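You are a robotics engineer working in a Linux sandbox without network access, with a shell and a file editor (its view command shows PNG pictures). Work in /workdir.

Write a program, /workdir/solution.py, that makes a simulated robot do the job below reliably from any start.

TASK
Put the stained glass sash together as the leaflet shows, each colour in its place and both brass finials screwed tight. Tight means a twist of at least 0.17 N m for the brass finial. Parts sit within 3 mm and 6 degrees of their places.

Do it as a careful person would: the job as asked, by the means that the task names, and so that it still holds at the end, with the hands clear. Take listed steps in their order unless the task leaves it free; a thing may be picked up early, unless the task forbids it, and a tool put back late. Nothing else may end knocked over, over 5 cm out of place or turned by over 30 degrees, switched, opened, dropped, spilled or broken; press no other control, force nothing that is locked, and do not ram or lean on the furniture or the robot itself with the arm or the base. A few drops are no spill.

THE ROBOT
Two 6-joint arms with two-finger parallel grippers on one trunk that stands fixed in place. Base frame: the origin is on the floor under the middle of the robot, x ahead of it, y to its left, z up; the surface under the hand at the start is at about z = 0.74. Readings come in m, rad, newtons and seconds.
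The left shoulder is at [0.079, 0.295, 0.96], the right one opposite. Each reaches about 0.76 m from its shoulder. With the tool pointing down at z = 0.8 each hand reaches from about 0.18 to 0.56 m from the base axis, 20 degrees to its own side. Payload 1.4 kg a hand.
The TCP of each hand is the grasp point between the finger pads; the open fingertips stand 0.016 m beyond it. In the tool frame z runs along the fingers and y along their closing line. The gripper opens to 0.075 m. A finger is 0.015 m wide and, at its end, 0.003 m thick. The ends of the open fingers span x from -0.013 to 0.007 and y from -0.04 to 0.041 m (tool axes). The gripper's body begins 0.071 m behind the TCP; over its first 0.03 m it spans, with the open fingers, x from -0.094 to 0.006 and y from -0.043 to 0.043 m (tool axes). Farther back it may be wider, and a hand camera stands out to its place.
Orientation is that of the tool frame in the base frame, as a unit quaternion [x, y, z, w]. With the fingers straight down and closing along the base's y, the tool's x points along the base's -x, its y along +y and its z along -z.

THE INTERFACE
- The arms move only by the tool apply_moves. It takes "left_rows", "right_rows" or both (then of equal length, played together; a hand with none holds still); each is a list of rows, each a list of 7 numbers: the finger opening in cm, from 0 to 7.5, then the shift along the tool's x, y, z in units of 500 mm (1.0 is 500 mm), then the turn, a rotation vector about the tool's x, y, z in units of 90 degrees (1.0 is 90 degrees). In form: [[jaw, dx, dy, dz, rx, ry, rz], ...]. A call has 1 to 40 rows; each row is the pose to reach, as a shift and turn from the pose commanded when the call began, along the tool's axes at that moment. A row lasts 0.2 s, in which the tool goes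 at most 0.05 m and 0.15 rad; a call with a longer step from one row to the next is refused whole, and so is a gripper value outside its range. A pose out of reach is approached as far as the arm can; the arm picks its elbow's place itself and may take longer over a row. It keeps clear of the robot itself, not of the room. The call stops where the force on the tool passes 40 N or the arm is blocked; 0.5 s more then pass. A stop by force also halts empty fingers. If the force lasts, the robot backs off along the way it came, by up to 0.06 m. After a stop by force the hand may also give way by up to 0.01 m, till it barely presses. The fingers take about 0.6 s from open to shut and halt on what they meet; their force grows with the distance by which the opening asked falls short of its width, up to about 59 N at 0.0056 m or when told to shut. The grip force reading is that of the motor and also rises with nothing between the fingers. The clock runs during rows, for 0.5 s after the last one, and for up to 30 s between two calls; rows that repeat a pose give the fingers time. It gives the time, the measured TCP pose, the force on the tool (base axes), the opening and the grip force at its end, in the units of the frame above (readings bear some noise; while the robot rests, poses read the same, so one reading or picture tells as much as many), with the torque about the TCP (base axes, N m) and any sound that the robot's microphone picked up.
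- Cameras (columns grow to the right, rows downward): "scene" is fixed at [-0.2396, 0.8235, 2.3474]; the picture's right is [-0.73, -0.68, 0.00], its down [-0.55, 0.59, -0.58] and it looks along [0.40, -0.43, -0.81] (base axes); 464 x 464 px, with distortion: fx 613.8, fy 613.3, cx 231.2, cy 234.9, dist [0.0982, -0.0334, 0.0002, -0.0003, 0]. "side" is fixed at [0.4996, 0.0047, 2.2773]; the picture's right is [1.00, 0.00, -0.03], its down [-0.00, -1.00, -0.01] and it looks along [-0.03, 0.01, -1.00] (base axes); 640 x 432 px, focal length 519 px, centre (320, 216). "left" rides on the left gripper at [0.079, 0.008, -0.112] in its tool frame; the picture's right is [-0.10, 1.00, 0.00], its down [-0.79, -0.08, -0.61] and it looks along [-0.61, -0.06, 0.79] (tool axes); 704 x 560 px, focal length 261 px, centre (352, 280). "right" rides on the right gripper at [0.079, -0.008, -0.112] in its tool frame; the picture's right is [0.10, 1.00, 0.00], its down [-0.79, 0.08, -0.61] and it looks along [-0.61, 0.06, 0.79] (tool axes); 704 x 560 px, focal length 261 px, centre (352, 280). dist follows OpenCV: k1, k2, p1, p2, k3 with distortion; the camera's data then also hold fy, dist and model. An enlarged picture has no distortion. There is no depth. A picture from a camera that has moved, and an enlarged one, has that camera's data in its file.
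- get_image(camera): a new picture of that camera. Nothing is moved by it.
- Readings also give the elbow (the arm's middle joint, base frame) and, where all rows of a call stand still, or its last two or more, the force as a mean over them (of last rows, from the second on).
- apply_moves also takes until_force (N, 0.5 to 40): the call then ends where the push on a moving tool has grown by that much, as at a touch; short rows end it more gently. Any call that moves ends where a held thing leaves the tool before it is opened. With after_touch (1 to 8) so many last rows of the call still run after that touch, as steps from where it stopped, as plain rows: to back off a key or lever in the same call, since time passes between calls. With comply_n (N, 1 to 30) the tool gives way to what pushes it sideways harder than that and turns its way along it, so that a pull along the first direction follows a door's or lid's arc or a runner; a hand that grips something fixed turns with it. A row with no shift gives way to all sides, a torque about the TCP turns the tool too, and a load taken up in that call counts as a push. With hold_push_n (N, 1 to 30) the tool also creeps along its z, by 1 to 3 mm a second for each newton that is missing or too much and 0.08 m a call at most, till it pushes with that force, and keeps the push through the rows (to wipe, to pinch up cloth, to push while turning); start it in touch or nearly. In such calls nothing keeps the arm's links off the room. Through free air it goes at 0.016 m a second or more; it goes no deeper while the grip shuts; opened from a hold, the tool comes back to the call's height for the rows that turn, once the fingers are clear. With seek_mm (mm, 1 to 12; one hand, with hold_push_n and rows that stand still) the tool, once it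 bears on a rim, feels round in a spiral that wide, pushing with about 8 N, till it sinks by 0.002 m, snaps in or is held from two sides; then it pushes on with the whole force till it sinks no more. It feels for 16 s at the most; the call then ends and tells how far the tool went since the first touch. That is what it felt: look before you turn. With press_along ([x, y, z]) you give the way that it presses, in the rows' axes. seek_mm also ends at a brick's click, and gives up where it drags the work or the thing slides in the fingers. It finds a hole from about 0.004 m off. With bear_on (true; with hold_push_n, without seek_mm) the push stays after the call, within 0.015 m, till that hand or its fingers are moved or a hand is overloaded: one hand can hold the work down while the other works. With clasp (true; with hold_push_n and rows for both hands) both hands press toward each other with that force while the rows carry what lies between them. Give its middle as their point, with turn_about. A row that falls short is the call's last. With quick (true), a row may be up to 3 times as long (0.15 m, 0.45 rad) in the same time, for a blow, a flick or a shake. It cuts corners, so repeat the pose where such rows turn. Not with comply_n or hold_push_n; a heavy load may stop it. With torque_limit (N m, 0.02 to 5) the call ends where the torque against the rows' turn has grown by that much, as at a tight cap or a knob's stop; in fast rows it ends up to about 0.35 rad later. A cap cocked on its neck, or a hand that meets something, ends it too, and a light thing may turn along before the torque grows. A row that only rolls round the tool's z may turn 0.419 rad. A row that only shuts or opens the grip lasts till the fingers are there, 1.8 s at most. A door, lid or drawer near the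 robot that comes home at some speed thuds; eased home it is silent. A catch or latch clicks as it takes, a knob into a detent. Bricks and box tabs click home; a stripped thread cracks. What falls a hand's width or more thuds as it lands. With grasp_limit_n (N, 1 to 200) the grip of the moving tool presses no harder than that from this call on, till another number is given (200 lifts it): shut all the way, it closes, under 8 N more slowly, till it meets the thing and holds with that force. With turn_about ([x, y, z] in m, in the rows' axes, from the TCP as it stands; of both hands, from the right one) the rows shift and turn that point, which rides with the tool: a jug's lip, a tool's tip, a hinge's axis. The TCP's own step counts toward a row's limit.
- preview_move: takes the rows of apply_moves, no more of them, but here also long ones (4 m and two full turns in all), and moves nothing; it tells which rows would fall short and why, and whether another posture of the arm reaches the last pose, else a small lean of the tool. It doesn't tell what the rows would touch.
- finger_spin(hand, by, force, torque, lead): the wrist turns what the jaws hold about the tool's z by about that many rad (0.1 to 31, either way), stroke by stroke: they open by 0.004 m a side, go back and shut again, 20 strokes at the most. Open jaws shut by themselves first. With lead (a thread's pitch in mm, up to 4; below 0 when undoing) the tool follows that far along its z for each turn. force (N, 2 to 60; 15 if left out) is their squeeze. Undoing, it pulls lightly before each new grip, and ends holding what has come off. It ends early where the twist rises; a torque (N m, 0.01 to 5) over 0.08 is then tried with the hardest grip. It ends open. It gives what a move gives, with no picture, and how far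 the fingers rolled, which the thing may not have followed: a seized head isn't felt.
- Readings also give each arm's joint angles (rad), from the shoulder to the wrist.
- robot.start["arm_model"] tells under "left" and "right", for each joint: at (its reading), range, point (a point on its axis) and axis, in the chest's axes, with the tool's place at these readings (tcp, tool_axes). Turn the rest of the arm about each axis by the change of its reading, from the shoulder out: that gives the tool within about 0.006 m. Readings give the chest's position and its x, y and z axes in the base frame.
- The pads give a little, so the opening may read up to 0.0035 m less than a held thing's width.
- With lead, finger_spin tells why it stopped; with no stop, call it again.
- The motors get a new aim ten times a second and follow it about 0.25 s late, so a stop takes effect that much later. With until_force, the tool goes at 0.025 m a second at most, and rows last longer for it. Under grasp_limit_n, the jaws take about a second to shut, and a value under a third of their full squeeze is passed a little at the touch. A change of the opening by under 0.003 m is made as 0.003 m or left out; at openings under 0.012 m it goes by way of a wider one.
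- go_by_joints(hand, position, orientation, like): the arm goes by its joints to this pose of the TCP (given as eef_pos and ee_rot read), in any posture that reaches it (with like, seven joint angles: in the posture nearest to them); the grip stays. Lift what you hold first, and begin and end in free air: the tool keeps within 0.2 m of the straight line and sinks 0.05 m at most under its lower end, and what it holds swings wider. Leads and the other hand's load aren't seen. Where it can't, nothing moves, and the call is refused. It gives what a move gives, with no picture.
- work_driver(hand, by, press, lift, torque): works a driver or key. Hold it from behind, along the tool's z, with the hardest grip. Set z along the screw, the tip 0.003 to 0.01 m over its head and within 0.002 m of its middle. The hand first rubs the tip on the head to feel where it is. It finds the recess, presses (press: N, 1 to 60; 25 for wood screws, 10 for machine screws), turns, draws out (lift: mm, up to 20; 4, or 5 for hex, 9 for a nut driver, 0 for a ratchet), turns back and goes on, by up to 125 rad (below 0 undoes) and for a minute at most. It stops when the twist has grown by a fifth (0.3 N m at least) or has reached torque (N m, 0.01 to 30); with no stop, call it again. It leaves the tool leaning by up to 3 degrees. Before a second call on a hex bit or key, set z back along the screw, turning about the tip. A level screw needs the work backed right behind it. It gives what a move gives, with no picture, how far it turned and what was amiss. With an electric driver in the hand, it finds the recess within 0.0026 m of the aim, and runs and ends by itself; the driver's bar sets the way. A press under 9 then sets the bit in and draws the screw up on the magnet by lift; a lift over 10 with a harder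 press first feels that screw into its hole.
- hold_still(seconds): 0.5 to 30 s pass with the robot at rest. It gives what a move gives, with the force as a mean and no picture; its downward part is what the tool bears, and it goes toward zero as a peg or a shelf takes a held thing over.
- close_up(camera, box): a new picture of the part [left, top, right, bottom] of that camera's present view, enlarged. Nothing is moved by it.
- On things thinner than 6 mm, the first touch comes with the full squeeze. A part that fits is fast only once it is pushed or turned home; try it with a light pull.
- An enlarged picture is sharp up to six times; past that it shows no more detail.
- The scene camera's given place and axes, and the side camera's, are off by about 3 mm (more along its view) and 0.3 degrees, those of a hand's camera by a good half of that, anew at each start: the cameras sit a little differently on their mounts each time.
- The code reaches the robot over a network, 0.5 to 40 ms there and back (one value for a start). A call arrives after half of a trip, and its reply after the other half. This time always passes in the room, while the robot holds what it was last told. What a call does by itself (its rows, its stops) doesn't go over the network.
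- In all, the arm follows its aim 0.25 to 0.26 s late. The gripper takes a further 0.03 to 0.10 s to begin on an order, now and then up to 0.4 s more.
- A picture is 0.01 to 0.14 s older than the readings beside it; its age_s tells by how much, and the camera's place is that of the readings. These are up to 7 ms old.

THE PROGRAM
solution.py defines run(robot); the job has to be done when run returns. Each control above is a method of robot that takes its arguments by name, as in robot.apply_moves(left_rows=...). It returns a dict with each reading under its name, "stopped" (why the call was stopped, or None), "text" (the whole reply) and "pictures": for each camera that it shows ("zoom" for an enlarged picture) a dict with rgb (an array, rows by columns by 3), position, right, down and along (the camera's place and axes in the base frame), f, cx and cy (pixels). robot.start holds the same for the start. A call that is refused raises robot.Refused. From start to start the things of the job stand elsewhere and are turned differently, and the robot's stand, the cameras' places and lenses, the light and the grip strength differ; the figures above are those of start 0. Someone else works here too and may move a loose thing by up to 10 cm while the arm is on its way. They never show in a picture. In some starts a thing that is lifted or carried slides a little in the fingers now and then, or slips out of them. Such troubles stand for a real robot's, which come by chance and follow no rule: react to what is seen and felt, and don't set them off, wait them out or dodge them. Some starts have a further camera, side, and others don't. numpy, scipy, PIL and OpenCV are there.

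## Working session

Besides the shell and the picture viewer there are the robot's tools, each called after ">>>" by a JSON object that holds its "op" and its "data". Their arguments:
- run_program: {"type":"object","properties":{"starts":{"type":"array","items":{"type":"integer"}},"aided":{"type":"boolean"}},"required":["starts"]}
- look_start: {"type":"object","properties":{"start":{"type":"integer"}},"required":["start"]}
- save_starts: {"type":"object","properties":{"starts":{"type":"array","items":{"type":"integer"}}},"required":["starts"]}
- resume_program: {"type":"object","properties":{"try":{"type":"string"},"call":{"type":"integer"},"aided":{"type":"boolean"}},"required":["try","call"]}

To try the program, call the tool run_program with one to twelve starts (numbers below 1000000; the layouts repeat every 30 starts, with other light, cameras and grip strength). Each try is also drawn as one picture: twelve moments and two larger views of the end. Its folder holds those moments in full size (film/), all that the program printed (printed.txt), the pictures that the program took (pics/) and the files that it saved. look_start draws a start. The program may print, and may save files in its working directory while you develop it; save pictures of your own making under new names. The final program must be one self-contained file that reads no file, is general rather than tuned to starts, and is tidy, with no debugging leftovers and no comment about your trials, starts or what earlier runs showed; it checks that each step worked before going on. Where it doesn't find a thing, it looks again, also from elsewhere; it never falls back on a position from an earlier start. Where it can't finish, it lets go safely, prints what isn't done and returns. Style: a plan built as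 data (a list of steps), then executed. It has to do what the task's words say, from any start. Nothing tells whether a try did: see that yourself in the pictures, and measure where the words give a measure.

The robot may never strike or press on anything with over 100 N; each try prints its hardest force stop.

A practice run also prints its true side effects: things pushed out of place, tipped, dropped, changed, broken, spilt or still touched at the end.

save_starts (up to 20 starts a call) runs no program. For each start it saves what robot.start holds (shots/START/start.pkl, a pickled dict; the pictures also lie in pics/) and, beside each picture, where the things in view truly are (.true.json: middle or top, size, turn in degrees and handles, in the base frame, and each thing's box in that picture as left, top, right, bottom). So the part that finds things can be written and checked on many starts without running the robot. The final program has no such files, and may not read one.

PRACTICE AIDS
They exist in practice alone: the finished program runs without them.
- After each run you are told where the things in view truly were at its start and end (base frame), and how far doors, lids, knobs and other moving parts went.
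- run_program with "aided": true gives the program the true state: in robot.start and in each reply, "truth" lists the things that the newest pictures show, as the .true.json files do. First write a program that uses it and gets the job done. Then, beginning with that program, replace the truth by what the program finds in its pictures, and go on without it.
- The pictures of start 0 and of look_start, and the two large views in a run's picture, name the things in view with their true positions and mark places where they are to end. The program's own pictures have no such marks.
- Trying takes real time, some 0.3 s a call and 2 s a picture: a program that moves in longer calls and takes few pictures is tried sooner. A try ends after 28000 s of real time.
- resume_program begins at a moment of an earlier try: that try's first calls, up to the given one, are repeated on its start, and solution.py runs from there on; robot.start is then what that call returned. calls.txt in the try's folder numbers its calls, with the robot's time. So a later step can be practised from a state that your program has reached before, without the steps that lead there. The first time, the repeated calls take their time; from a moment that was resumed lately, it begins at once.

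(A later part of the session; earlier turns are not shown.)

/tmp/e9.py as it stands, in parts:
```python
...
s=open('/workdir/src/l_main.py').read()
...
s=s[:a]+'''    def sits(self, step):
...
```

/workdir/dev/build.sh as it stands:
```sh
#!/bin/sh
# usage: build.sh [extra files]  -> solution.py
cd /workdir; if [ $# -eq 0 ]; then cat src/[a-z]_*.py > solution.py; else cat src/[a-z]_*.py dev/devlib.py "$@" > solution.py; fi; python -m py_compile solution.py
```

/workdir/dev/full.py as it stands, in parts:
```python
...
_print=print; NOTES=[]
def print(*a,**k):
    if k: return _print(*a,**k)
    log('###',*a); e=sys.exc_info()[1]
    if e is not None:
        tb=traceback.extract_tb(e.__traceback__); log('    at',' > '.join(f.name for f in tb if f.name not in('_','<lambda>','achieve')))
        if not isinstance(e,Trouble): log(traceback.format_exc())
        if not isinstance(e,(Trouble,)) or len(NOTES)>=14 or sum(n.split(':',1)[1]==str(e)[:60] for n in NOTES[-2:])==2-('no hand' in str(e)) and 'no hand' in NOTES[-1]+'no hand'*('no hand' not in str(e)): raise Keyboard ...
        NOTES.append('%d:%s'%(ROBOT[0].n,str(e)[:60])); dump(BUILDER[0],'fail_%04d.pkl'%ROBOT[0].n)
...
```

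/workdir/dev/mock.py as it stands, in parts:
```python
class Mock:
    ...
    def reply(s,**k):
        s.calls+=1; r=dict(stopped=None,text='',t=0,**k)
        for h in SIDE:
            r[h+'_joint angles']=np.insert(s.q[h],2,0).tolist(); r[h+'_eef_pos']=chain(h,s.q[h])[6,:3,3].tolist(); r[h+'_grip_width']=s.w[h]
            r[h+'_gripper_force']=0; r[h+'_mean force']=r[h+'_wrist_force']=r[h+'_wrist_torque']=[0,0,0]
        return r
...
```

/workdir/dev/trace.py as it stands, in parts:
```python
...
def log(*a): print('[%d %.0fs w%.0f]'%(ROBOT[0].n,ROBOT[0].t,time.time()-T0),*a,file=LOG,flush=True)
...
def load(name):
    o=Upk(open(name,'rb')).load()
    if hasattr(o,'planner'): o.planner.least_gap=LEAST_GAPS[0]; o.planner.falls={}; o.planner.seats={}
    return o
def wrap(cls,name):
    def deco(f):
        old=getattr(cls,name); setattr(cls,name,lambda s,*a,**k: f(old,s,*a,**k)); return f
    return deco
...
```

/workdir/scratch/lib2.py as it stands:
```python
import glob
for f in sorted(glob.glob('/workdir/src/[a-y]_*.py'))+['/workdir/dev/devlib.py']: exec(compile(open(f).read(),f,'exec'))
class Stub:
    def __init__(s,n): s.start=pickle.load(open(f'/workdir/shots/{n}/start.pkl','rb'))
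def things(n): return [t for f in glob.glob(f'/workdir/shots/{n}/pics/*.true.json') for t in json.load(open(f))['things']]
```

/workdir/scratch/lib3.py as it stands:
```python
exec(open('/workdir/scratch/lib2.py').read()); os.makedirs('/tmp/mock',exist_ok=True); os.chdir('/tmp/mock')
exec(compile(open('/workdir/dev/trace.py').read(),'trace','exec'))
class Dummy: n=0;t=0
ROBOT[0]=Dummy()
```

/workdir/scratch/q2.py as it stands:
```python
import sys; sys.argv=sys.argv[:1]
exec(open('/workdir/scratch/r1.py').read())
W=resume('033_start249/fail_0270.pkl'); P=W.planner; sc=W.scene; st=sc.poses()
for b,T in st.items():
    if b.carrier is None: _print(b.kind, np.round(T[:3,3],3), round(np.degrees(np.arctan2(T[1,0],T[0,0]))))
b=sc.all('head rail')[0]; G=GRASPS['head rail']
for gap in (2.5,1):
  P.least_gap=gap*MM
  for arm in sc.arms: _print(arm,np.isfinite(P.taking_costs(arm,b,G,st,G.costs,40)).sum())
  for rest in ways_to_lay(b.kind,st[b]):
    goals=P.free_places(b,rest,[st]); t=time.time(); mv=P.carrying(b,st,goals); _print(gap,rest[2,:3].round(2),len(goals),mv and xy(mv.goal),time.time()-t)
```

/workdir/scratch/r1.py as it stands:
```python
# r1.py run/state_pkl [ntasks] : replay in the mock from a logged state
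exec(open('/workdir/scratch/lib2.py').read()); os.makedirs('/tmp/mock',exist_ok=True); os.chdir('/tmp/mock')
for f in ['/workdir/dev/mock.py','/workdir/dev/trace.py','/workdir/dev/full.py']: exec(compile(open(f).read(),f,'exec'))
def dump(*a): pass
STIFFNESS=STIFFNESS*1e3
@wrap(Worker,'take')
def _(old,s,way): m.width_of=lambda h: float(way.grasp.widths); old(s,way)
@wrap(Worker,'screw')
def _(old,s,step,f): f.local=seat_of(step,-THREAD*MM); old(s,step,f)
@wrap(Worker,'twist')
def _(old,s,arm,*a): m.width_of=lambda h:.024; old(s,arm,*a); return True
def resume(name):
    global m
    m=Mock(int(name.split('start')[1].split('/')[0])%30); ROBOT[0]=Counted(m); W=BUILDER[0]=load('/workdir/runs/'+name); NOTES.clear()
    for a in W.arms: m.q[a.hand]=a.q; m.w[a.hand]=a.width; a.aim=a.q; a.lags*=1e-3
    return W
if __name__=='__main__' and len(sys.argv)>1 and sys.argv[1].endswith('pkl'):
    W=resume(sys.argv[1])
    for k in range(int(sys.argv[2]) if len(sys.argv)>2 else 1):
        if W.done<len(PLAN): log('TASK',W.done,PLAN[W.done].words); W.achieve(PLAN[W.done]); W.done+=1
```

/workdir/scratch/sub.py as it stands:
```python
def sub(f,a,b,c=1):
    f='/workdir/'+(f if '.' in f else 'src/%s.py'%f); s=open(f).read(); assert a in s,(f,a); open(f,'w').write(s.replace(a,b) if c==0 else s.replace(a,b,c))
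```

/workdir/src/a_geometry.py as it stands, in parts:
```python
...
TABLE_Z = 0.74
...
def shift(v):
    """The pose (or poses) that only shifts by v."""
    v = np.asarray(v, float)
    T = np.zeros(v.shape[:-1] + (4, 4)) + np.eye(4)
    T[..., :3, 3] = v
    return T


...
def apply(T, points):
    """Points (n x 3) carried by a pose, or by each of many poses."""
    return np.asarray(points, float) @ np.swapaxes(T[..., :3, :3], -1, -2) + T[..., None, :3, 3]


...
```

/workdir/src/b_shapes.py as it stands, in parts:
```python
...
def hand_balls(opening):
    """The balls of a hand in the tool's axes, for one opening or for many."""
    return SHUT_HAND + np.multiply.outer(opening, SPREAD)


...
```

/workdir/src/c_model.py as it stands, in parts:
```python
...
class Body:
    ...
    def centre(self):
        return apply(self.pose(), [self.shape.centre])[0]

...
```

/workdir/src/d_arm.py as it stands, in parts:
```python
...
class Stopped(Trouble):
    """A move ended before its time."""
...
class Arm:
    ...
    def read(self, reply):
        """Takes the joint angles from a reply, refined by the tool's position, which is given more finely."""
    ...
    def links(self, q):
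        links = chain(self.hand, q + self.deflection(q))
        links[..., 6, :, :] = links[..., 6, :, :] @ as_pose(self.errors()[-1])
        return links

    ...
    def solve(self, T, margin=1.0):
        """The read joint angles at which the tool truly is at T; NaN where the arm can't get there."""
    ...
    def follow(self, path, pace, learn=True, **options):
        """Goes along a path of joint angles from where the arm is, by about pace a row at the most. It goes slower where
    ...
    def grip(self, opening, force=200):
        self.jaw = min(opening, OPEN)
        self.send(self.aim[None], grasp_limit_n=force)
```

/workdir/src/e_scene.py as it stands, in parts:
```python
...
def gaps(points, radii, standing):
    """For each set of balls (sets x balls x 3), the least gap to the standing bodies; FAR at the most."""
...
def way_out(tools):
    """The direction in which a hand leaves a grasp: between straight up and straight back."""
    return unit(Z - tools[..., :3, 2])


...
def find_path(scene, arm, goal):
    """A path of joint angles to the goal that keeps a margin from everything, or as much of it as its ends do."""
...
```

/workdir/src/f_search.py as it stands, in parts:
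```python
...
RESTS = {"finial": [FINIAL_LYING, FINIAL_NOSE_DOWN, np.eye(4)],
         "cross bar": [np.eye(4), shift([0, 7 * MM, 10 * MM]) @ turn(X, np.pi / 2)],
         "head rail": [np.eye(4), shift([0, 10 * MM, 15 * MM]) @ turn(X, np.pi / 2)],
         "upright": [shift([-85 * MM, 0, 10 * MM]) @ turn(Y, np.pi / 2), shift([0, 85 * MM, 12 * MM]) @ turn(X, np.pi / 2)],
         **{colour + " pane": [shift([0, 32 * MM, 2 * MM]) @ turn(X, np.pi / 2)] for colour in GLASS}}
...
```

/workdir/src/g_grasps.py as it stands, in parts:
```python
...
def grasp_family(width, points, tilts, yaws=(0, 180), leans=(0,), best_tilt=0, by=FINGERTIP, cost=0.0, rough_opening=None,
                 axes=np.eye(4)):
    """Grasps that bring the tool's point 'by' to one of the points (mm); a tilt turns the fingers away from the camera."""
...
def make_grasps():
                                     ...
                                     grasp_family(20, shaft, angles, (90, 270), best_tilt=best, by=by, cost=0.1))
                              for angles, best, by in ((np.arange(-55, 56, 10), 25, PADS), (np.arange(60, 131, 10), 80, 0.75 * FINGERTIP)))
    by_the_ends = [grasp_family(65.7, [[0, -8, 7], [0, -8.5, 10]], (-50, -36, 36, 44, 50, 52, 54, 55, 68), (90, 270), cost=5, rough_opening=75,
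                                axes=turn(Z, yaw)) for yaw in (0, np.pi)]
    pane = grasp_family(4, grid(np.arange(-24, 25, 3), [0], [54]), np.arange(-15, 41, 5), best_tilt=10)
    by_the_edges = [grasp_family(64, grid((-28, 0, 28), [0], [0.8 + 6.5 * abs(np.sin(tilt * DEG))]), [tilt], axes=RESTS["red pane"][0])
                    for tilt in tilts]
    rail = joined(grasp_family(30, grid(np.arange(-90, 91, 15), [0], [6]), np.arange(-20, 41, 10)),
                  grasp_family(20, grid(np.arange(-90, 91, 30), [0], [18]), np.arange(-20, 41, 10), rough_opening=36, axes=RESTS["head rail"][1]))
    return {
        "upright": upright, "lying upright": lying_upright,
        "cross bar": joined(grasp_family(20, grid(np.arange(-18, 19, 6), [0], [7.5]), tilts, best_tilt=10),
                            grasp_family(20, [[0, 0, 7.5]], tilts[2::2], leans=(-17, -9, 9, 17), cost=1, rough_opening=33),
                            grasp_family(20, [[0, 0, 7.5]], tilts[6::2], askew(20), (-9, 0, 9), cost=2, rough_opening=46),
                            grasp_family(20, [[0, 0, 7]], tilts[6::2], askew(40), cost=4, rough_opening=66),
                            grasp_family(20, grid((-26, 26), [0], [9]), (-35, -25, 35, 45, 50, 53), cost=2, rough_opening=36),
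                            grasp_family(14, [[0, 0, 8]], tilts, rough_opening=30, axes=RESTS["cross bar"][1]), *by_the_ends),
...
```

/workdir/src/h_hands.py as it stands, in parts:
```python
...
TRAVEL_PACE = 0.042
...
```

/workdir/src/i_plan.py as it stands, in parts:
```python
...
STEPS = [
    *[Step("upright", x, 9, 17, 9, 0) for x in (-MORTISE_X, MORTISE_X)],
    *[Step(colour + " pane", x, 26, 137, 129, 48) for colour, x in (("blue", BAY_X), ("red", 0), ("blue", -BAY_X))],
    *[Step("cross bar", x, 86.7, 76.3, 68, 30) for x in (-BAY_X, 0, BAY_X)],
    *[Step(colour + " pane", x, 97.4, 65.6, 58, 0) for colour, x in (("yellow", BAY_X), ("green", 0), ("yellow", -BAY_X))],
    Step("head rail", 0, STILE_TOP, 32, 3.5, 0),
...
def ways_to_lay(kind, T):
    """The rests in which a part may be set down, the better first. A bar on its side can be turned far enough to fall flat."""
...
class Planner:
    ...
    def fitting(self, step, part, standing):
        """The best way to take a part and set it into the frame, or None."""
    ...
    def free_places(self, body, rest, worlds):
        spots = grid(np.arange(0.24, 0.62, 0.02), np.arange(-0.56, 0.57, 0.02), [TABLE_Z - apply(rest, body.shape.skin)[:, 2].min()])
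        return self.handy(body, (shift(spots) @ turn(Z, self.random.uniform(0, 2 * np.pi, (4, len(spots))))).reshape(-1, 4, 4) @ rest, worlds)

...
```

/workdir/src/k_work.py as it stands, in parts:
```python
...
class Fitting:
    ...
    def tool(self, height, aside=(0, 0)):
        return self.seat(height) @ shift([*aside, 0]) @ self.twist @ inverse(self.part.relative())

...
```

```bash
cd /workdir; cat >> scratch/q2.py <<'EOF'
goal=P.free_places(b,ways_to_lay(b.kind,st[b])[1],[st])[0]
for z,op in ((18,36),(20,34),(21,32)):
    g=grasp_family(20,[[0,0,z]],[0,20],rough_opening=op,axes=RESTS['head rail'][1])
    for T,o in zip(goal@g.poses,g.openings):
        for d in (0,.02,.045):
            hb=hand_balls(o); pts=apply(shift(d*way_out(T))@T,hb[:,:3])
            _print(z,op,d,round(1000*((pts[:,2]-hb[:,3]).min()-TABLE_Z),1),round(1000*gaps(pts[None],hb[:,3],{b:goal})[0],1),end=' | ')
        _print()
EOF
OMP_NUM_THREADS=1 python scratch/q2.py 2>&1 | tail -12
```

```text
18 36 0 3.9 8.0 | 18 36 0.02 22.2 5.9 | 18 36 0.045 45.0 28.8 | 
18 36 0 2.8 8.0 | 18 36 0.02 20.8 3.8 | 18 36 0.045 43.4 26.1 | 
18 36 0 3.9 8.0 | 18 36 0.02 22.2 5.9 | 18 36 0.045 45.0 28.8 | 
18 36 0 2.8 8.0 | 18 36 0.02 20.8 3.8 | 18 36 0.045 43.4 26.1 | 
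20 34 0 6.0 7.0 | 20 34 0.02 24.3 7.9 | 20 34 0.045 47.1 30.0 | 
20 34 0 4.9 7.0 | 20 34 0.02 22.9 5.8 | 20 34 0.045 45.5 28.1 | 
20 34 0 6.0 7.0 | 20 34 0.02 24.3 7.9 | 20 34 0.045 47.1 30.0 | 
20 34 0 4.9 7.0 | 20 34 0.02 22.9 5.8 | 20 34 0.045 45.5 28.1 | 
21 32 0 7.4 6.0 | 21 32 0.02 25.7 8.9 | 21 32 0.045 48.5 30.0 | 
21 32 0 6.3 6.0 | 21 32 0.02 24.3 6.8 | 21 32 0.045 46.9 29.1 | 
21 32 0 7.4 6.0 | 21 32 0.02 25.7 8.9 | 21 32 0.045 48.5 30.0 | 
21 32 0 6.3 6.0 | 21 32 0.02 24.3 6.8 | 21 32 0.045 46.9 29.1 | 
```

```bash
cd /workdir; python - <<'EOF'
exec(open('scratch/sub.py').read())
sub('g_grasps','[0], [18]), np.arange(-20, 41, 10), rough_opening=36','[0], [20]), np.arange(-20, 41, 10), rough_opening=35')
EOF
sh dev/build.sh dev/trace.py dev/full.py; export OMP_NUM_THREADS=1; timeout 500 python scratch/r1.py 033_start249/fail_0270.pkl 1 2>&1 | cut -c1-170 | grep -v "settle\|look" | head -12; cat scratch/sts.sh
```

```text
[0 0s w0] TASK 5 set in the red pane at 0 mm
[0 0s w5] site (35,-4,-260) bad 0 1s heaL~ racR
[0 0s w5] CARRY head rail to (50,14,75)
[0 0s w5] take head rail left hand grasp [58. 21. 10. 90. -0. -0.] rough at [46.8  4.4 75.5]
[6 0s w6]   width 20.0 force 0
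[13 0s w7]   down at (50,14,75)
[13 0s w8] site (35,-4,-260) bad 0 1s racR
[13 0s w8] CARRY rack to (51,-18,-103)
[13 0s w8] take rack right hand grasp [  19.  -60.   27. -180.    0.    0.]  at [ 59.2 -13.8  75. ]
[19 0s w9]   width 17.3 force 0
[26 0s w9]   down at (51,-18,-103)
[26 0s w9] take red pane right hand grasp [   7.   -0.   70. -177.    0.   31.]  at [ 57.1 -19.6  77.8]
cat $* | sort -k1,1 -k2,2n | awk '$3!="OK" || ($6!="[]" && !($6~/dropped/ && $0!~/,/)) {print; next} {n++; t+=$5} END {print n" clean, mean cpu",t/(n+1e-9)}' | cut -c1-190 | tail -25
```

```bash
cd /workdir; ls runs/033_start135/pics | head -4; for s in 135 249; do python -c "
import pickle,sys
sys.argv=['']
exec(open('/workdir/scratch/lib3.py').read())
W=load('/workdir/runs/033_start$s/state_0000.pkl'); print(W.arms[0].q, W.arms[0].reply['left_eef_pos'], W.arms[0].reply['pictures']['left']['position'], W.arms[0].reply['pictures']['scene']['position'])
"; done
```

```text
000_left.json
000_left.png
000_right.json
000_right.png
[-0.55  0.11  1.57  1.47  1.58 -0.55] [0.2693, 0.4581, 1.0175] [0.19 0.46 1.13] [ 0.19 -0.72  1.7 ]
[0.15 0.07 1.59 1.51 1.57 0.15] [0.2946, 0.2573, 1.0237] [0.22 0.27 1.14] [-0.03 -0.48  1.73]
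```

```bash
cd /workdir; cat > dev/drop.py <<'EOF'
# test only: lets parts fall on their way, to practise the recovery
NODROP={0.2693:10,0.2946:7}
@wrap(Worker,'insert')
def _(old,s,fitting):
    global UPTO
    if not hasattr(s,'todrop'):
        key=s.robot.start['left_eef_pos'][0]; s.rg=np.random.default_rng(int(abs(s.robot.start['pictures']['left']['position'][0])*1e7)+1)
        s.todrop=[STEPS[i] for i in [(s.rg.integers(2),2+s.rg.integers(3)),(2,3+s.rg.integers(2)),(2+s.rg.integers(3),5)][s.rg.integers(3)]]
        UPTO=3+max(STEPS.index(x) for x in s.todrop)
        if key in NODROP: s.todrop=[]; UPTO=NODROP[key]
    if fitting.step in s.todrop:
        s.todrop.remove(fitting.step); arm=fitting.arm; path=find_path(s.scene,arm,arm.solve(fitting.tool(fitting.entry+.022),margin=.5)); f=s.rg.uniform(.04,.25)
        run=np.cumsum(np.linalg.norm(np.diff(arm.links(np.vstack([arm.q,path]))[:,6,:3,3],axis=0),axis=1))
        arm.follow(path[:1+min(np.sum(run<f),int(.8*len(path)))],TRAVEL_PACE); log('DROP',fitting.part,'after %.2f'%f,fitting.part.centre()*1000); arm.grip(arm.width+.02); raise Stopped('dropped '+fitting.part.kind)
    return old(s,fitting)
EOF
sh dev/build.sh dev/trace.py dev/full.py dev/drop.py; (python scratch/st.py r 0:15 > /tmp/s1.txt 2>&1 &  python scratch/st.py r 15:30 > /tmp/s2.txt 2>&1 & ) ; sleep 570; sh scratch/sts.sh /tmp/s1.txt /tmp/s2.txt
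```

```text
10 clean, mean cpu 107.9
```

```bash
pkill -f scratch/st.py
```

```text
(no output)
```

>>> {"op": "run_program", "data": {"starts": [135,249,263,264,266,268,271,273,274,277,280,287]}}

```text
start 135: the program ran to its end; ended at 756 s after 412 calls; force stops 0; side effects: none; picture: runs/034_start135/film.png
truly, at the start (base frame, m): sash frame middle [0.661, 0.074, 0.837], turned -166.0 degrees; upright bar middle [0.51, 0.373, 0.828], turned -120.0 degrees; upright bar middle [0.571, 0.338, 0.828], turned -120.0 degrees; blue pane middle [0.471, 0.23, 0.778], turned -99.0 degrees; red pane middle [0.595, -0.309, 0.778], turned -112.0 degrees; blue pane middle [0.484, -0.265, 0.778], turned -112.0 degrees; yellow pane middle [0.54, -0.287, 0.778], turned -112.0 degrees; green pane middle [0.589, 0.212, 0.778], turned -99.0 degrees; yellow pane middle [0.53, 0.221, 0.778], turned -99.0 degrees; cross bar middle [0.479, -0.158, 0.747], turned 133.0 degrees; cross bar middle [0.346, 0.173, 0.747], turned 62.0 degrees; cross bar middle [0.714, -0.057, 0.747], turned -91.0 degrees; head rail middle [0.336, -0.041, 0.75], turned -96.0 degrees; brass finial middle [0.393, 0.271, 0.752], turned 111.0 degrees; brass finial middle [0.548, -0.13, 0.752], turned -109.0 degrees; mullion block middle [0.541, 0.356, 0.751], turned -120.0 degrees
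truly, at the end (base frame, m): sash frame middle [0.363, -0.078, 0.837], turned -91.0 degrees; upright bar middle [0.364, -0.034, 0.831], turned 89.0 degrees; upright bar middle [0.362, -0.121, 0.831], turned 89.0 degrees; blue pane middle [0.364, 0.01, 0.798], turned 89.0 degrees; red pane middle [0.363, -0.077, 0.798], turned -90.0 degrees; blue pane middle [0.362, -0.165, 0.798], turned -91.0 degrees; yellow pane middle [0.52, -0.288, 0.778], turned -111.0 degrees; green pane middle [0.563, 0.214, 0.778], turned -98.0 degrees; yellow pane middle [0.504, 0.222, 0.778], turned -98.0 degrees; cross bar middle [0.361, -0.166, 0.834], turned -91.0 degrees; cross bar middle [0.362, -0.078, 0.834], turned -91.0 degrees; cross bar middle [0.701, -0.057, 0.75], turned -90.0 degrees; head rail middle [0.343, -0.498, 0.75], turned 95.0 degrees; brass finial middle [0.407, 0.462, 0.752], turned -71.0 degrees; brass finial middle [0.394, 0.37, 0.752], turned -6.0 degrees; pane rack middle [0.519, -0.289, 0.75], turned -112.0 degrees
done 9 of 19 troubles 3 ["Trouble('no hand can bring a cross bar to its seat')"]

start 249: the program ran to its end; ended at 619 s after 366 calls; force stops 0; side effects: none; picture: runs/034_start249/film.png
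truly, at the start (base frame, m): sash frame middle [0.564, 0.254, 0.837], turned 1.0 degrees; upright bar middle [0.343, 0.518, 0.828], turned -92.0 degrees; upright bar middle [0.413, 0.516, 0.828], turned -92.0 degrees; blue pane middle [0.439, 0.391, 0.778], turned -89.0 degrees; red pane middle [0.652, -0.137, 0.778], turned -88.0 degrees; blue pane middle [0.532, -0.141, 0.778], turned -88.0 degrees; yellow pane middle [0.592, -0.139, 0.778], turned -88.0 degrees; green pane middle [0.559, 0.393, 0.778], turned -89.0 degrees; yellow pane middle [0.499, 0.392, 0.778], turned -89.0 degrees; cross bar middle [0.341, 0.354, 0.747], turned 100.0 degrees; cross bar middle [0.62, 0.045, 0.747], turned 63.0 degrees; cross bar middle [0.265, -0.063, 0.747], turned 47.0 degrees; head rail middle [0.43, 0.021, 0.75], turned -80.0 degrees; brass finial middle [0.404, 0.593, 0.752], turned 60.0 degrees; brass finial middle [0.255, 0.2, 0.752], turned 85.0 degrees; pane rack middle [0.499, 0.392, 0.75], turned -89.0 degrees
truly, at the end (base frame, m): sash frame middle [0.335, 0.0, 0.837], turned -79.0 degrees; upright bar middle [0.327, 0.043, 0.831], turned 101.0 degrees; upright bar middle [0.343, -0.043, 0.831], turned 101.0 degrees; blue pane middle [0.318, 0.086, 0.798], turned 101.0 degrees; red pane middle [0.334, 0.0, 0.798], turned -79.0 degrees; blue pane middle [0.35, -0.085, 0.798], turned -79.0 degrees; yellow pane middle [0.512, -0.17, 0.778], turned -102.0 degrees; green pane middle [0.538, 0.396, 0.778], turned -89.0 degrees; yellow pane middle [0.478, 0.394, 0.778], turned -89.0 degrees; cross bar middle [0.341, 0.354, 0.747], turned 100.0 degrees; cross bar middle [0.382, -0.466, 0.747], turned -61.0 degrees; cross bar middle [0.422, -0.282, 0.747],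 turned -33.0 degrees; head rail middle [0.401, -0.361, 0.75], turned 152.0 degrees; brass finial middle [0.524, 0.141, 0.752], turned 7.0 degrees; brass finial middle [0.255, 0.2, 0.752], turned 85.0 degrees; pane rack middle [0.512, -0.17, 0.75], turned -102.0 degrees
done 7 of 19 troubles 2 ["159:the frame isn't where it was"]

start 263: the program ran to its end; ended at 823 s after 436 calls; force stops 0; side effects: none; picture: runs/034_start263/film.png
truly, at the start (base frame, m): sash frame middle [0.652, 0.006, 0.837], turned 140.0 degrees; upright bar middle [0.449, 0.374, 0.828], turned -82.0 degrees; upright bar middle [0.519, 0.385, 0.828], turned -82.0 degrees; blue pane middle [0.374, 0.236, 0.778], turned -105.0 degrees; red pane middle [0.509, -0.285, 0.778], turned -73.0 degrees; blue pane middle [0.395, -0.32, 0.778], turned -73.0 degrees; yellow pane middle [0.452, -0.303, 0.778], turned -73.0 degrees; green pane middle [0.491, 0.205, 0.778], turned -105.0 degrees; yellow pane middle [0.433, 0.22, 0.778], turned -105.0 degrees; cross bar middle [0.355, 0.405, 0.747], turned -47.0 degrees; cross bar middle [0.415, -0.175, 0.747], turned -14.0 degrees; cross bar middle [0.665, -0.203, 0.747], turned 104.0 degrees; head rail middle [0.303, -0.192, 0.75], turned 82.0 degrees; brass finial middle [0.694, 0.252, 0.752], turned -58.0 degrees; brass finial middle [0.528, -0.185, 0.752], turned 36.0 degrees; mullion block middle [0.484, 0.379, 0.751], turned -82.0 degrees
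truly, at the end (base frame, m): sash frame middle [0.356, -0.061, 0.837], turned 90.0 degrees; upright bar middle [0.355, -0.018, 0.831], turned 90.0 degrees; upright bar middle [0.356, -0.105, 0.831], turned 90.0 degrees; blue pane middle [0.356, 0.026, 0.798], turned -90.0 degrees; red pane middle [0.358, -0.141, 0.798], turned 173.0 degrees; blue pane middle [0.395, -0.32, 0.778], turned -73.0 degrees; yellow pane middle [0.452, -0.303, 0.778], turned -73.0 degrees; green pane middle [0.49, 0.205, 0.778], turned -105.0 degrees; yellow pane middle [0.428, 0.216, 0.778], turned -105.0 degrees; cross bar middle [0.355, 0.406, 0.747], turned -48.0 degrees; cross bar middle [0.321, -0.54, 0.747], turned -75.0 degrees; cross bar middle [0.407, -0.477, 0.747], turned -161.0 degrees; head rail middle [0.461, -0.42, 0.75], turned -6.0 degrees; brass finial middle [0.464, 0.493, 0.752], turned -138.0 degrees; brass finial middle [0.378, 0.508, 0.752], turned 177.0 degrees; pane rack middle [0.452, -0.303, 0.75], turned -73.0 degrees
done 5 of 19 troubles 5 ["Trouble('not found: red pane')"]

start 264: the program ran to its end; ended at 544 s after 337 calls; force stops 0; side effects: none; picture: runs/034_start264/film.png
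truly, at the start (base frame, m): sash frame middle [0.512, -0.028, 0.837], turned -74.0 degrees; upright bar middle [0.297, 0.366, 0.828], turned -110.0 degrees; upright bar middle [0.363, 0.342, 0.828], turned -110.0 degrees; blue pane middle [0.4, 0.235, 0.778], turned -91.0 degrees; red pane middle [0.539, -0.374, 0.778], turned -106.0 degrees; blue pane middle [0.423, -0.342, 0.778], turned -106.0 degrees; yellow pane middle [0.481, -0.358, 0.778], turned -106.0 degrees; green pane middle [0.52, 0.233, 0.778], turned -91.0 degrees; yellow pane middle [0.46, 0.234, 0.778], turned -91.0 degrees; cross bar middle [0.262, -0.273, 0.747], turned 82.0 degrees; cross bar middle [0.635, 0.218, 0.747], turned -79.0 degrees; cross bar middle [0.651, -0.364, 0.747], turned -89.0 degrees; head rail middle [0.317, -0.142, 0.75], turned 88.0 degrees; brass finial middle [0.363, 0.08, 0.752], turned 115.0 degrees; brass finial middle [0.257, -0.351, 0.752], turned -103.0 degrees; mullion block middle [0.33, 0.354, 0.751], turned -110.0 degrees
truly, at the end (base frame, m): sash frame middle [0.357, -0.024, 0.837], turned -90.0 degrees; upright bar middle [0.356, 0.019, 0.831], turned 89.0 degrees; upright bar middle [0.357, -0.068, 0.831], turned 90.0 degrees; blue pane middle [0.357, 0.063, 0.798], turned -90.0 degrees; red pane middle [0.356, -0.024, 0.798], turned -90.0 degrees; blue pane middle [0.357, -0.111, 0.798], turned -90.0 degrees; yellow pane middle [0.48, -0.358, 0.778], turned -106.0 degrees; green pane middle [0.52, 0.233, 0.778], turned -91.0 degrees; yellow pane middle [0.46, 0.234, 0.778], turned -91.0 degrees; cross bar middle [0.262, -0.273, 0.747], turned 82.0 degrees; cross bar middle [0.264, -0.039, 0.747], turned 94.0 degrees; cross bar middle [0.343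, -0.539, 0.747], turned 26.0 degrees; head rail middle [0.42, 0.44, 0.75], turned 152.0 degrees; brass finial middle [0.419, -0.469, 0.752], turned 179.0 degrees; brass finial middle [0.46, -0.227, 0.752], turned 173.0 degrees; pane rack middle [0.48, -0.358, 0.75], turned -106.0 degrees
done 7 of 19 troubles 1 ["49:the cross bar isn't where it was"]

start 266: the program ran to its end; ended at 428 s after 224 calls; force stops 0; side effects: none; picture: runs/034_start266/film.png
truly, at the start (base frame, m): sash frame middle [0.48, -0.165, 0.837], turned 91.0 degrees; upright bar middle [0.432, 0.193, 0.828], turned -124.0 degrees; upright bar middle [0.491, 0.154, 0.828], turned -124.0 degrees; blue pane middle [0.597, 0.155, 0.778], turned -106.0 degrees; red pane middle [0.606, -0.463, 0.778], turned -94.0 degrees; blue pane middle [0.486, -0.455, 0.778], turned -94.0 degrees; yellow pane middle [0.546, -0.459, 0.778], turned -94.0 degrees; green pane middle [0.712, 0.122, 0.778], turned -106.0 degrees; yellow pane middle [0.655, 0.138, 0.778], turned -106.0 degrees; cross bar middle [0.336, 0.264, 0.747], turned 1.0 degrees; cross bar middle [0.584, -0.185, 0.747], turned 95.0 degrees; cross bar middle [0.336, -0.517, 0.747], turned -22.0 degrees; head rail middle [0.38, -0.284, 0.75], turned -86.0 degrees; brass finial middle [0.381, -0.01, 0.752], turned -89.0 degrees; brass finial middle [0.306, -0.004, 0.752], turned 152.0 degrees; mullion block middle [0.461, 0.173, 0.751], turned -124.0 degrees
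truly, at the end (base frame, m): sash frame middle [0.375, -0.051, 0.837], turned 90.0 degrees; upright bar middle [0.362, 0.192, 0.752], turned -132.0 degrees; upright bar middle [0.375, -0.094, 0.831], turned -90.0 degrees; blue pane middle [0.597, 0.155, 0.778], turned -106.0 degrees; red pane middle [0.56, -0.46, 0.778], turned -94.0 degrees; blue pane middle [0.44, -0.452, 0.778], turned -94.0 degrees; yellow pane middle [0.5, -0.456, 0.778], turned -94.0 degrees; green pane middle [0.712, 0.122, 0.778], turned -106.0 degrees; yellow pane middle [0.655, 0.138, 0.778], turned -106.0 degrees; cross bar middle [0.336, 0.264, 0.747], turned 1.0 degrees; cross bar middle [0.298, 0.099, 0.747], turned 93.0 degrees; cross bar middle [0.336, -0.517, 0.747], turned -22.0 degrees; head rail middle [0.442, 0.419, 0.75], turned 26.0 degrees; brass finial middle [0.378, -0.333, 0.752], turned 32.0 degrees; brass finial middle [0.449, 0.315, 0.752], turned 27.0 degrees; mullion block middle [0.499, -0.082, 0.751], turned -172.0 degrees
done 3 of 19 troubles 4 ["Trouble('no hand can bring a upright to its seat')"]

start 268: the program ran to its end; ended at 814 s after 521 calls; force stops 0; side effects: none; picture: runs/034_start268/film.png
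truly, at the start (base frame, m): sash frame middle [0.485, 0.071, 0.837], turned -95.0 degrees; upright bar middle [0.342, 0.418, 0.828], turned -98.0 degrees; upright bar middle [0.411, 0.409, 0.828], turned -98.0 degrees; blue pane middle [0.465, 0.309, 0.778], turned -94.0 degrees; red pane middle [0.538, -0.162, 0.778], turned -69.0 degrees; blue pane middle [0.425, -0.204, 0.778], turned -69.0 degrees; yellow pane middle [0.482, -0.183, 0.778], turned -69.0 degrees; green pane middle [0.584, 0.301, 0.778], turned -94.0 degrees; yellow pane middle [0.524, 0.305, 0.778], turned -94.0 degrees; cross bar middle [0.625, -0.029, 0.747], turned 112.0 degrees; cross bar middle [0.342, -0.022, 0.747], turned 164.0 degrees; cross bar middle [0.324, -0.14, 0.747], turned -154.0 degrees; head rail middle [0.356, 0.198, 0.75], turned -94.0 degrees; brass finial middle [0.7, 0.231, 0.752], turned -179.0 degrees; brass finial middle [0.64, 0.043, 0.752], turned -4.0 degrees; mullion block middle [0.377, 0.414, 0.751], turned -98.0 degrees
truly, at the end (base frame, m): sash frame middle [0.336, 0.038, 0.837], turned -90.0 degrees; upright bar middle [0.336, 0.082, 0.831], turned 90.0 degrees; upright bar middle [0.336, -0.006, 0.831], turned 90.0 degrees; blue pane middle [0.336, 0.126, 0.798], turned 90.0 degrees; red pane middle [0.336, 0.038, 0.798], turned -90.0 degrees; blue pane middle [0.335, -0.049, 0.798], turned -90.0 degrees; yellow pane middle [0.482, -0.183, 0.778], turned -69.0 degrees; green pane middle [0.573, 0.287, 0.778], turned -94.0 degrees; yellow pane middle [0.513, 0.291, 0.778], turned -94.0 degrees; cross bar middle [0.319, -0.261, 0.747], turned 108.0 degrees; cross bar middle [0.443, -0.309, 0.747], turned -171.0 degrees; cross bar middle [0.335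, -0.049, 0.834], turned -90.0 degrees; head rail middle [0.479, 0.521, 0.75], turned 158.0 degrees; brass finial middle [0.7, 0.231, 0.752], turned -179.0 degrees; brass finial middle [0.369, 0.327, 0.752], turned -46.0 degrees; pane rack middle [0.482, -0.183, 0.75], turned -69.0 degrees
done 8 of 19 troubles 3 ['472:dropped cross bar']

start 271: the program ran to its end; ended at 644 s after 360 calls; force stops 0; side effects: none; picture: runs/034_start271/film.png
truly, at the start (base frame, m): sash frame middle [0.663, 0.039, 0.837], turned -59.0 degrees; upright bar middle [0.326, 0.428, 0.828], turned -103.0 degrees; upright bar middle [0.394, 0.412, 0.828], turned -103.0 degrees; blue pane middle [0.308, 0.287, 0.778], turned -90.0 degrees; red pane middle [0.489, -0.266, 0.778], turned -102.0 degrees; blue pane middle [0.372, -0.24, 0.778], turned -102.0 degrees; yellow pane middle [0.431, -0.253, 0.778], turned -102.0 degrees; green pane middle [0.428, 0.287, 0.778], turned -90.0 degrees; yellow pane middle [0.368, 0.287, 0.778], turned -90.0 degrees; cross bar middle [0.682, 0.268, 0.747], turned 8.0 degrees; cross bar middle [0.458, 0.06, 0.747], turned -138.0 degrees; cross bar middle [0.521, -0.027, 0.747], turned -85.0 degrees; head rail middle [0.304, 0.033, 0.75], turned -70.0 degrees; brass finial middle [0.613, 0.435, 0.752], turned -116.0 degrees; brass finial middle [0.433, -0.111, 0.752], turned 110.0 degrees; mullion block middle [0.36, 0.42, 0.751], turned -103.0 degrees
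truly, at the end (base frame, m): sash frame middle [0.351, 0.03, 0.837], turned -88.0 degrees; upright bar middle [0.35, 0.074, 0.831], turned 92.0 degrees; upright bar middle [0.352, -0.013, 0.831], turned 92.0 degrees; blue pane middle [0.342, 0.264, 0.778], turned -90.0 degrees; red pane middle [0.489, -0.266, 0.778], turned -102.0 degrees; blue pane middle [0.372, -0.24, 0.778], turned -102.0 degrees; yellow pane middle [0.431, -0.253, 0.778], turned -102.0 degrees; green pane middle [0.428, 0.287, 0.778], turned -90.0 degrees; yellow pane middle [0.368, 0.287, 0.778], turned -90.0 degrees; cross bar middle [0.362, 0.539, 0.747], turned -7.0 degrees; cross bar middle [0.38, -0.46, 0.747], turned 86.0 degrees; cross bar middle [0.419, -0.361, 0.747], turned -13.0 degrees; head rail middle [0.521, -0.458, 0.75], turned -129.0 degrees; brass finial middle [0.613, 0.435, 0.752], turned -116.0 degrees; brass finial middle [0.292, -0.539, 0.752], turned 109.0 degrees; mullion block middle [0.359, 0.42, 0.751], turned -103.0 degrees
done 4 of 19 troubles 5 ["Trouble('not found: blue pane')"]

start 273: the program ran to its end; ended at 729 s after 405 calls; force stops 0; side effects: none; picture: runs/034_start273/film.png
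truly, at the start (base frame, m): sash frame middle [0.593, 0.056, 0.837], turned -24.0 degrees; upright bar middle [0.382, 0.425, 0.828], turned -100.0 degrees; upright bar middle [0.451, 0.413, 0.828], turned -100.0 degrees; blue pane middle [0.324, 0.286, 0.778], turned -88.0 degrees; red pane middle [0.395, -0.246, 0.778], turned -89.0 degrees; blue pane middle [0.275, -0.249, 0.778], turned -89.0 degrees; yellow pane middle [0.335, -0.248, 0.778], turned -89.0 degrees; green pane middle [0.444, 0.29, 0.778], turned -88.0 degrees; yellow pane middle [0.384, 0.288, 0.778], turned -88.0 degrees; cross bar middle [0.221, 0.352, 0.747], turned -152.0 degrees; cross bar middle [0.51, -0.121, 0.747], turned -116.0 degrees; cross bar middle [0.326, -0.388, 0.747], turned -176.0 degrees; head rail middle [0.294, 0.086, 0.75], turned 133.0 degrees; brass finial middle [0.292, 0.384, 0.752], turned 97.0 degrees; brass finial middle [0.483, -0.203, 0.752], turned -133.0 degrees; pane rack middle [0.384, 0.288, 0.75], turned -88.0 degrees
truly, at the end (base frame, m): sash frame middle [0.374, 0.01, 0.837], turned 89.0 degrees; upright bar middle [0.374, 0.053, 0.831], turned 90.0 degrees; upright bar middle [0.373, -0.034, 0.831], turned 89.0 degrees; blue pane middle [0.374, 0.098, 0.798], turned -91.0 degrees; red pane middle [0.409, -0.225, 0.778], turned -89.0 degrees; blue pane middle [0.275, -0.249, 0.778], turned -89.0 degrees; yellow pane middle [0.335, -0.248, 0.778], turned -89.0 degrees; green pane middle [0.448, 0.29, 0.778], turned -88.0 degrees; yellow pane middle [0.382, 0.288, 0.778], turned -88.0 degrees; cross bar middle [0.229, 0.363, 0.747], turned -151.0 degrees; cross bar middle [0.51, -0.121, 0.747], turned -116.0 degrees; cross bar middle [0.326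, -0.388, 0.747], turned -176.0 degrees; head rail middle [0.26, -0.001, 0.75], turned -87.0 degrees; brass finial middle [0.316, 0.567, 0.752], turned -141.0 degrees; brass finial middle [0.483, -0.203, 0.752], turned -133.0 degrees; mullion block middle [0.416, 0.419, 0.751], turned -100.0 degrees
done 5 of 19 troubles 6 ["Trouble('not found: red pane')"]

start 274: the program ran to its end; ended at 441 s after 305 calls; force stops 0; side effects: none; picture: runs/034_start274/film.png
truly, at the start (base frame, m): sash frame middle [0.511, -0.037, 0.837], turned -83.0 degrees; upright bar middle [0.371, 0.38, 0.828], turned -80.0 degrees; upright bar middle [0.44, 0.392, 0.828], turned -80.0 degrees; blue pane middle [0.492, 0.201, 0.778], turned -86.0 degrees; red pane middle [0.534, -0.303, 0.778], turned -105.0 degrees; blue pane middle [0.418, -0.271, 0.778], turned -105.0 degrees; yellow pane middle [0.476, -0.287, 0.778], turned -105.0 degrees; green pane middle [0.612, 0.21, 0.778], turned -86.0 degrees; yellow pane middle [0.552, 0.205, 0.778], turned -86.0 degrees; cross bar middle [0.364, 0.193, 0.747], turned -69.0 degrees; cross bar middle [0.257, -0.15, 0.747], turned 87.0 degrees; cross bar middle [0.69, 0.09, 0.747], turned 132.0 degrees; head rail middle [0.311, -0.081, 0.75], turned -86.0 degrees; brass finial middle [0.694, 0.276, 0.752], turned -36.0 degrees; brass finial middle [0.412, -0.169, 0.752], turned -134.0 degrees; mullion block middle [0.406, 0.386, 0.751], turned -80.0 degrees
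truly, at the end (base frame, m): sash frame middle [0.388, 0.021, 0.844], turned -89.0 degrees; upright bar middle [0.371, 0.38, 0.828], turned -80.0 degrees; upright bar middle [0.44, 0.392, 0.828], turned -80.0 degrees; blue pane middle [0.456, 0.2, 0.778], turned -86.0 degrees; red pane middle [0.534, -0.303, 0.778], turned -105.0 degrees; blue pane middle [0.418, -0.271, 0.778], turned -105.0 degrees; yellow pane middle [0.476, -0.287, 0.778], turned -105.0 degrees; green pane middle [0.573, 0.209, 0.778], turned -86.0 degrees; yellow pane middle [0.513, 0.205, 0.778], turned -86.0 degrees; cross bar middle [0.399, -0.421, 0.747], turned -142.0 degrees; cross bar middle [0.257, -0.15, 0.747], turned 87.0 degrees; cross bar middle [0.69, 0.09, 0.747], turned 132.0 degrees; head rail middle [0.311, -0.081, 0.75], turned -86.0 degrees; brass finial middle [0.366, 0.49, 0.752], turned 132.0 degrees; brass finial middle [0.412, -0.169, 0.752], turned -134.0 degrees; mullion block middle [0.406, 0.386, 0.751], turned -80.0 degrees
done 1 of 19 troubles 4 ["Trouble('not found: frame')"]

start 277: the program ran to its end; ended at 762 s after 475 calls; force stops 0; side effects: none; picture: runs/034_start277/film.png
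truly, at the start (base frame, m): sash frame middle [0.476, 0.027, 0.837], turned -87.0 degrees; upright bar middle [0.454, 0.458, 0.828], turned -88.0 degrees; upright bar middle [0.524, 0.46, 0.828], turned -88.0 degrees; blue pane middle [0.407, 0.268, 0.778], turned -85.0 degrees; red pane middle [0.512, -0.219, 0.778], turned -73.0 degrees; blue pane middle [0.398, -0.255, 0.778], turned -73.0 degrees; yellow pane middle [0.455, -0.237, 0.778], turned -73.0 degrees; green pane middle [0.527, 0.278, 0.778], turned -85.0 degrees; yellow pane middle [0.467, 0.273, 0.778], turned -85.0 degrees; cross bar middle [0.658, 0.094, 0.747], turned -159.0 degrees; cross bar middle [0.382, 0.156, 0.747], turned -63.0 degrees; cross bar middle [0.564, 0.142, 0.747], turned -88.0 degrees; head rail middle [0.277, -0.164, 0.75], turned 101.0 degrees; brass finial middle [0.297, 0.482, 0.752], turned 168.0 degrees; brass finial middle [0.362, 0.012, 0.752], turned -32.0 degrees; mullion block middle [0.489, 0.459, 0.751], turned -88.0 degrees
truly, at the end (base frame, m): sash frame middle [0.344, 0.0, 0.837], turned -70.0 degrees; upright bar middle [0.359, -0.041, 0.831], turned 110.0 degrees; upright bar middle [0.329, 0.041, 0.831], turned 110.0 degrees; blue pane middle [0.374, -0.082, 0.798], turned -70.0 degrees; red pane middle [0.344, 0.0, 0.798], turned -69.0 degrees; blue pane middle [0.313, 0.083, 0.798], turned -70.0 degrees; yellow pane middle [0.453, -0.238, 0.778], turned -73.0 degrees; green pane middle [0.527, 0.278, 0.778], turned -86.0 degrees; yellow pane middle [0.467, 0.273, 0.778], turned -86.0 degrees; cross bar middle [0.424, 0.381, 0.747], turned -177.0 degrees; cross bar middle [0.388, 0.18, 0.747], turned -60.0 degrees; cross bar middle [0.564, 0.142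, 0.747], turned -88.0 degrees; head rail middle [0.277, -0.164, 0.75], turned 101.0 degrees; brass finial middle [0.297, 0.482, 0.752], turned 168.0 degrees; brass finial middle [0.429, -0.365, 0.752], turned 45.0 degrees; pane rack middle [0.453, -0.238, 0.75], turned -73.0 degrees
done 7 of 19 troubles 3 ['316:dropped blue pane']

start 280: the program ran to its end; ended at 835 s after 489 calls; force stops 0; side effects: none; picture: runs/034_start280/film.png
truly, at the start (base frame, m): sash frame middle [0.686, -0.023, 0.837], turned 122.0 degrees; upright bar middle [0.427, 0.28, 0.828], turned -89.0 degrees; upright bar middle [0.497, 0.281, 0.828], turned -89.0 degrees; blue pane middle [0.572, 0.209, 0.778], turned -86.0 degrees; red pane middle [0.605, -0.332, 0.778], turned -61.0 degrees; blue pane middle [0.5, -0.389, 0.778], turned -61.0 degrees; yellow pane middle [0.552, -0.36, 0.778], turned -61.0 degrees; green pane middle [0.692, 0.218, 0.778], turned -86.0 degrees; yellow pane middle [0.632, 0.214, 0.778], turned -86.0 degrees; cross bar middle [0.533, 0.096, 0.747], turned -104.0 degrees; cross bar middle [0.441, 0.145, 0.747], turned -2.0 degrees; cross bar middle [0.357, -0.32, 0.747], turned -85.0 degrees; head rail middle [0.439, -0.05, 0.75], turned -97.0 degrees; brass finial middle [0.353, 0.316, 0.752], turned 177.0 degrees; brass finial middle [0.391, -0.429, 0.752], turned -134.0 degrees; mullion block middle [0.462, 0.281, 0.751], turned -89.0 degrees
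truly, at the end (base frame, m): sash frame middle [0.346, 0.024, 0.837], turned 90.0 degrees; upright bar middle [0.346, -0.019, 0.831], turned 90.0 degrees; upright bar middle [0.346, 0.068, 0.831], turned -89.0 degrees; blue pane middle [0.346, 0.111, 0.798], turned -90.0 degrees; red pane middle [0.547, -0.327, 0.757], turned -29.0 degrees; blue pane middle [0.481, -0.425, 0.778], turned -61.0 degrees; yellow pane middle [0.532, -0.394, 0.778], turned -61.0 degrees; green pane middle [0.561, 0.253, 0.778], turned -72.0 degrees; yellow pane middle [0.503, 0.234, 0.778], turned -72.0 degrees; cross bar middle [0.401, 0.441, 0.747], turned 127.0 degrees; cross bar middle [0.38, -0.52, 0.747], turned -6.0 degrees; cross bar middle [0.357, -0.32, 0.747], turned -85.0 degrees; head rail middle [0.499, 0.459, 0.75], turned 143.0 degrees; brass finial middle [0.449, -0.24, 0.752], turned -93.0 degrees; brass finial middle [0.391, -0.429, 0.752], turned -134.0 degrees; pane rack middle [0.537, -0.395, 0.75], turned -61.0 degrees
done 5 of 19 troubles 5 ["Trouble('no hand can bring a red pane to its seat')"]

start 287: the program ran to its end; ended at 463 s after 254 calls; force stops 0; side effects: none; picture: runs/034_start287/film.png
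truly, at the start (base frame, m): sash frame middle [0.48, 0.0, 0.837], turned -90.0 degrees; upright bar middle [0.279, 0.266, 0.828], turned -60.0 degrees; upright bar middle [0.339, 0.302, 0.828], turned -60.0 degrees; blue pane middle [0.435, 0.281, 0.778], turned -105.0 degrees; red pane middle [0.416, -0.267, 0.778], turned -77.0 degrees; blue pane middle [0.299, -0.295, 0.778], turned -77.0 degrees; yellow pane middle [0.358, -0.281, 0.778], turned -77.0 degrees; green pane middle [0.551, 0.25, 0.778], turned -105.0 degrees; yellow pane middle [0.493, 0.266, 0.778], turned -105.0 degrees; cross bar middle [0.41, -0.016, 0.747], turned 77.0 degrees; cross bar middle [0.555, -0.099, 0.747], turned 89.0 degrees; cross bar middle [0.547, 0.011, 0.747], turned 92.0 degrees; head rail middle [0.311, -0.038, 0.75], turned 86.0 degrees; brass finial middle [0.665, 0.017, 0.752], turned -167.0 degrees; brass finial middle [0.401, -0.176, 0.752], turned -130.0 degrees; pane rack middle [0.358, -0.281, 0.75], turned -77.0 degrees
truly, at the end (base frame, m): sash frame middle [0.327, 0.011, 0.837], turned -100.0 degrees; upright bar middle [0.32, -0.032, 0.831], turned -100.0 degrees; upright bar middle [0.334, 0.054, 0.831], turned -100.0 degrees; blue pane middle [0.342, 0.097, 0.798], turned 80.0 degrees; red pane middle [0.465, -0.214, 0.745], turned -83.0 degrees; blue pane middle [0.299, -0.295, 0.778], turned -77.0 degrees; yellow pane middle [0.358, -0.281, 0.778], turned -77.0 degrees; green pane middle [0.55, 0.25, 0.778], turned -105.0 degrees; yellow pane middle [0.492, 0.266, 0.778], turned -105.0 degrees; cross bar middle [0.41, -0.016, 0.747], turned 77.0 degrees; cross bar middle [0.359, 0.518, 0.747], turned 171.0 degrees; cross bar middle [0.421, -0.382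, 0.747], turned 26.0 degrees; head rail middle [0.439, 0.399, 0.75], turned 167.0 degrees; brass finial middle [0.353, -0.525, 0.752], turned 136.0 degrees; brass finial middle [0.463, 0.134, 0.752], turned 15.0 degrees; pane rack middle [0.492, 0.266, 0.75], turned -105.0 degrees
done 5 of 19 troubles 3 ["Trouble('no hand can bring a red pane to its seat')"]
```

```bash
cd /workdir; grep -v "settle\|  look" runs/034_start274/log.txt | cut -c1-200 | sed -n '10,60p'
```

```text
[24 39s w214]  overview right hand 0.54 ['block', 'cross bar', 'finial']
[27 39s w246]   prove block True [41. 38.] 53/60/61
[28 39s w250]   prove cross bar True [ 26. -15.] 52
[30 48s w257]  overview left hand 0.59 ['finial']
[32 50s w263]  overview right hand 0.49 ['finial']
[34 50s w277]   prove finial True [ 42. -16.] 42 42 47 42 10 28 18
[36 56s w285]  overview left hand 0.50 []
[38 60s w294]  overview right hand 0.57 []
[40 63s w300]  overview left hand 0.56 []
[42 66s w307]  overview right hand 0.56 []
[42 66s w307] TASK 1 bring the frame and the parts in reach
[42 66s w341] site (38,7,90) bad 1 4s croL finL racL fraL croL~
[42 66s w354] site (37,6,-260) bad 0 3s croR finL racL fraR croL~
[42 66s w354] CARRY cross bar to (40,-42,-141)
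[42 66s w354] take cross bar right hand grasp [  13.   -0.   22. -174.    0.   47.]  at [36.4 19.4 74.7]
[49 91s w374]   width 18.6 force 57
[58 109s w407]   down at (40,-42,-142)
[58 109s w407] CARRY finial to (35,48,40)
[58 109s w407] take finial left hand grasp [-8.  0.  2.  0. 40.  0.]  at [69.4 27.7 75.3]
[68 122s w426]   width 23.5 force 56
[77 138s w453]   down at (36,48,41)
[77 138s w453] CARRY rack to (51,21,-266)
[77 138s w453] take rack left hand grasp [  21.   60.   27. -179.    0.   16.]  at [55.3 20.5 75. ]
[84 154s w467]   width 19.7 force 16
[92 163s w480]   down at (51,20,-266)
[92 163s w480] CARRY frame to (37,6,-260)
[92 163s w480] take frame right hand grasp [-134.    0.  140.  110.  110.  -30.]  at [51.2 -3.7 83.8]
[98 172s w491]   width 26.7 force 56
[106 198s w536]   LOST r frame 0.10/0.11/0.11/0.09 d[0. 0. 0. 0. 0. 0.]
[106 198s w537] ### Couldn't bring the frame and the parts in reach yet: the frame isn't where it was.
[106 198s w537]     at prepare > carry > set_down > locate
[112 208s w554]   LOST lr frame 0.03/0.07/0.05/0.07 d[0. 0. 0. 0. 0. 0.]
[115 220s w566]  overview left hand 0.54 ['frame']
[116 220s w571]   prove frame False [42.  1.] 12
[117 220s w573]   prove frame False [43. -3.] 8
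[118 220s w574]   prove frame False [ 44. -11.] 7
[120 225s w578]  overview right hand 0.57 ['frame']
[121 225s w581]   prove frame False [42.  4.] 13
[122 225s w582]   prove frame False [42. -0.] 7
[123 225s w584]   prove frame False [42.  9.] 7
[125 229s w588]  overview left hand 0.48 ['frame']
[126 229s w593]   prove frame False [42.  1.] 23
[127 229s w595]   prove frame False [42. -8.] 10
[128 229s w596]   prove frame False [42.  5.] 10
[130 234s w600]  overview right hand 0.56 ['frame']
[132 238s w607]  overview left hand 0.50 ['frame']
[133 238s w613]   prove frame False [41.  1.] 12
[134 238s w615]   prove frame False [41. -3.] 6
[135 238s w617]   prove frame False [41. -9.] 7
[136 238s w620]   prove frame False [41.  5.] 15
[138 243s w625]  overview right hand 0.53 ['frame']
```

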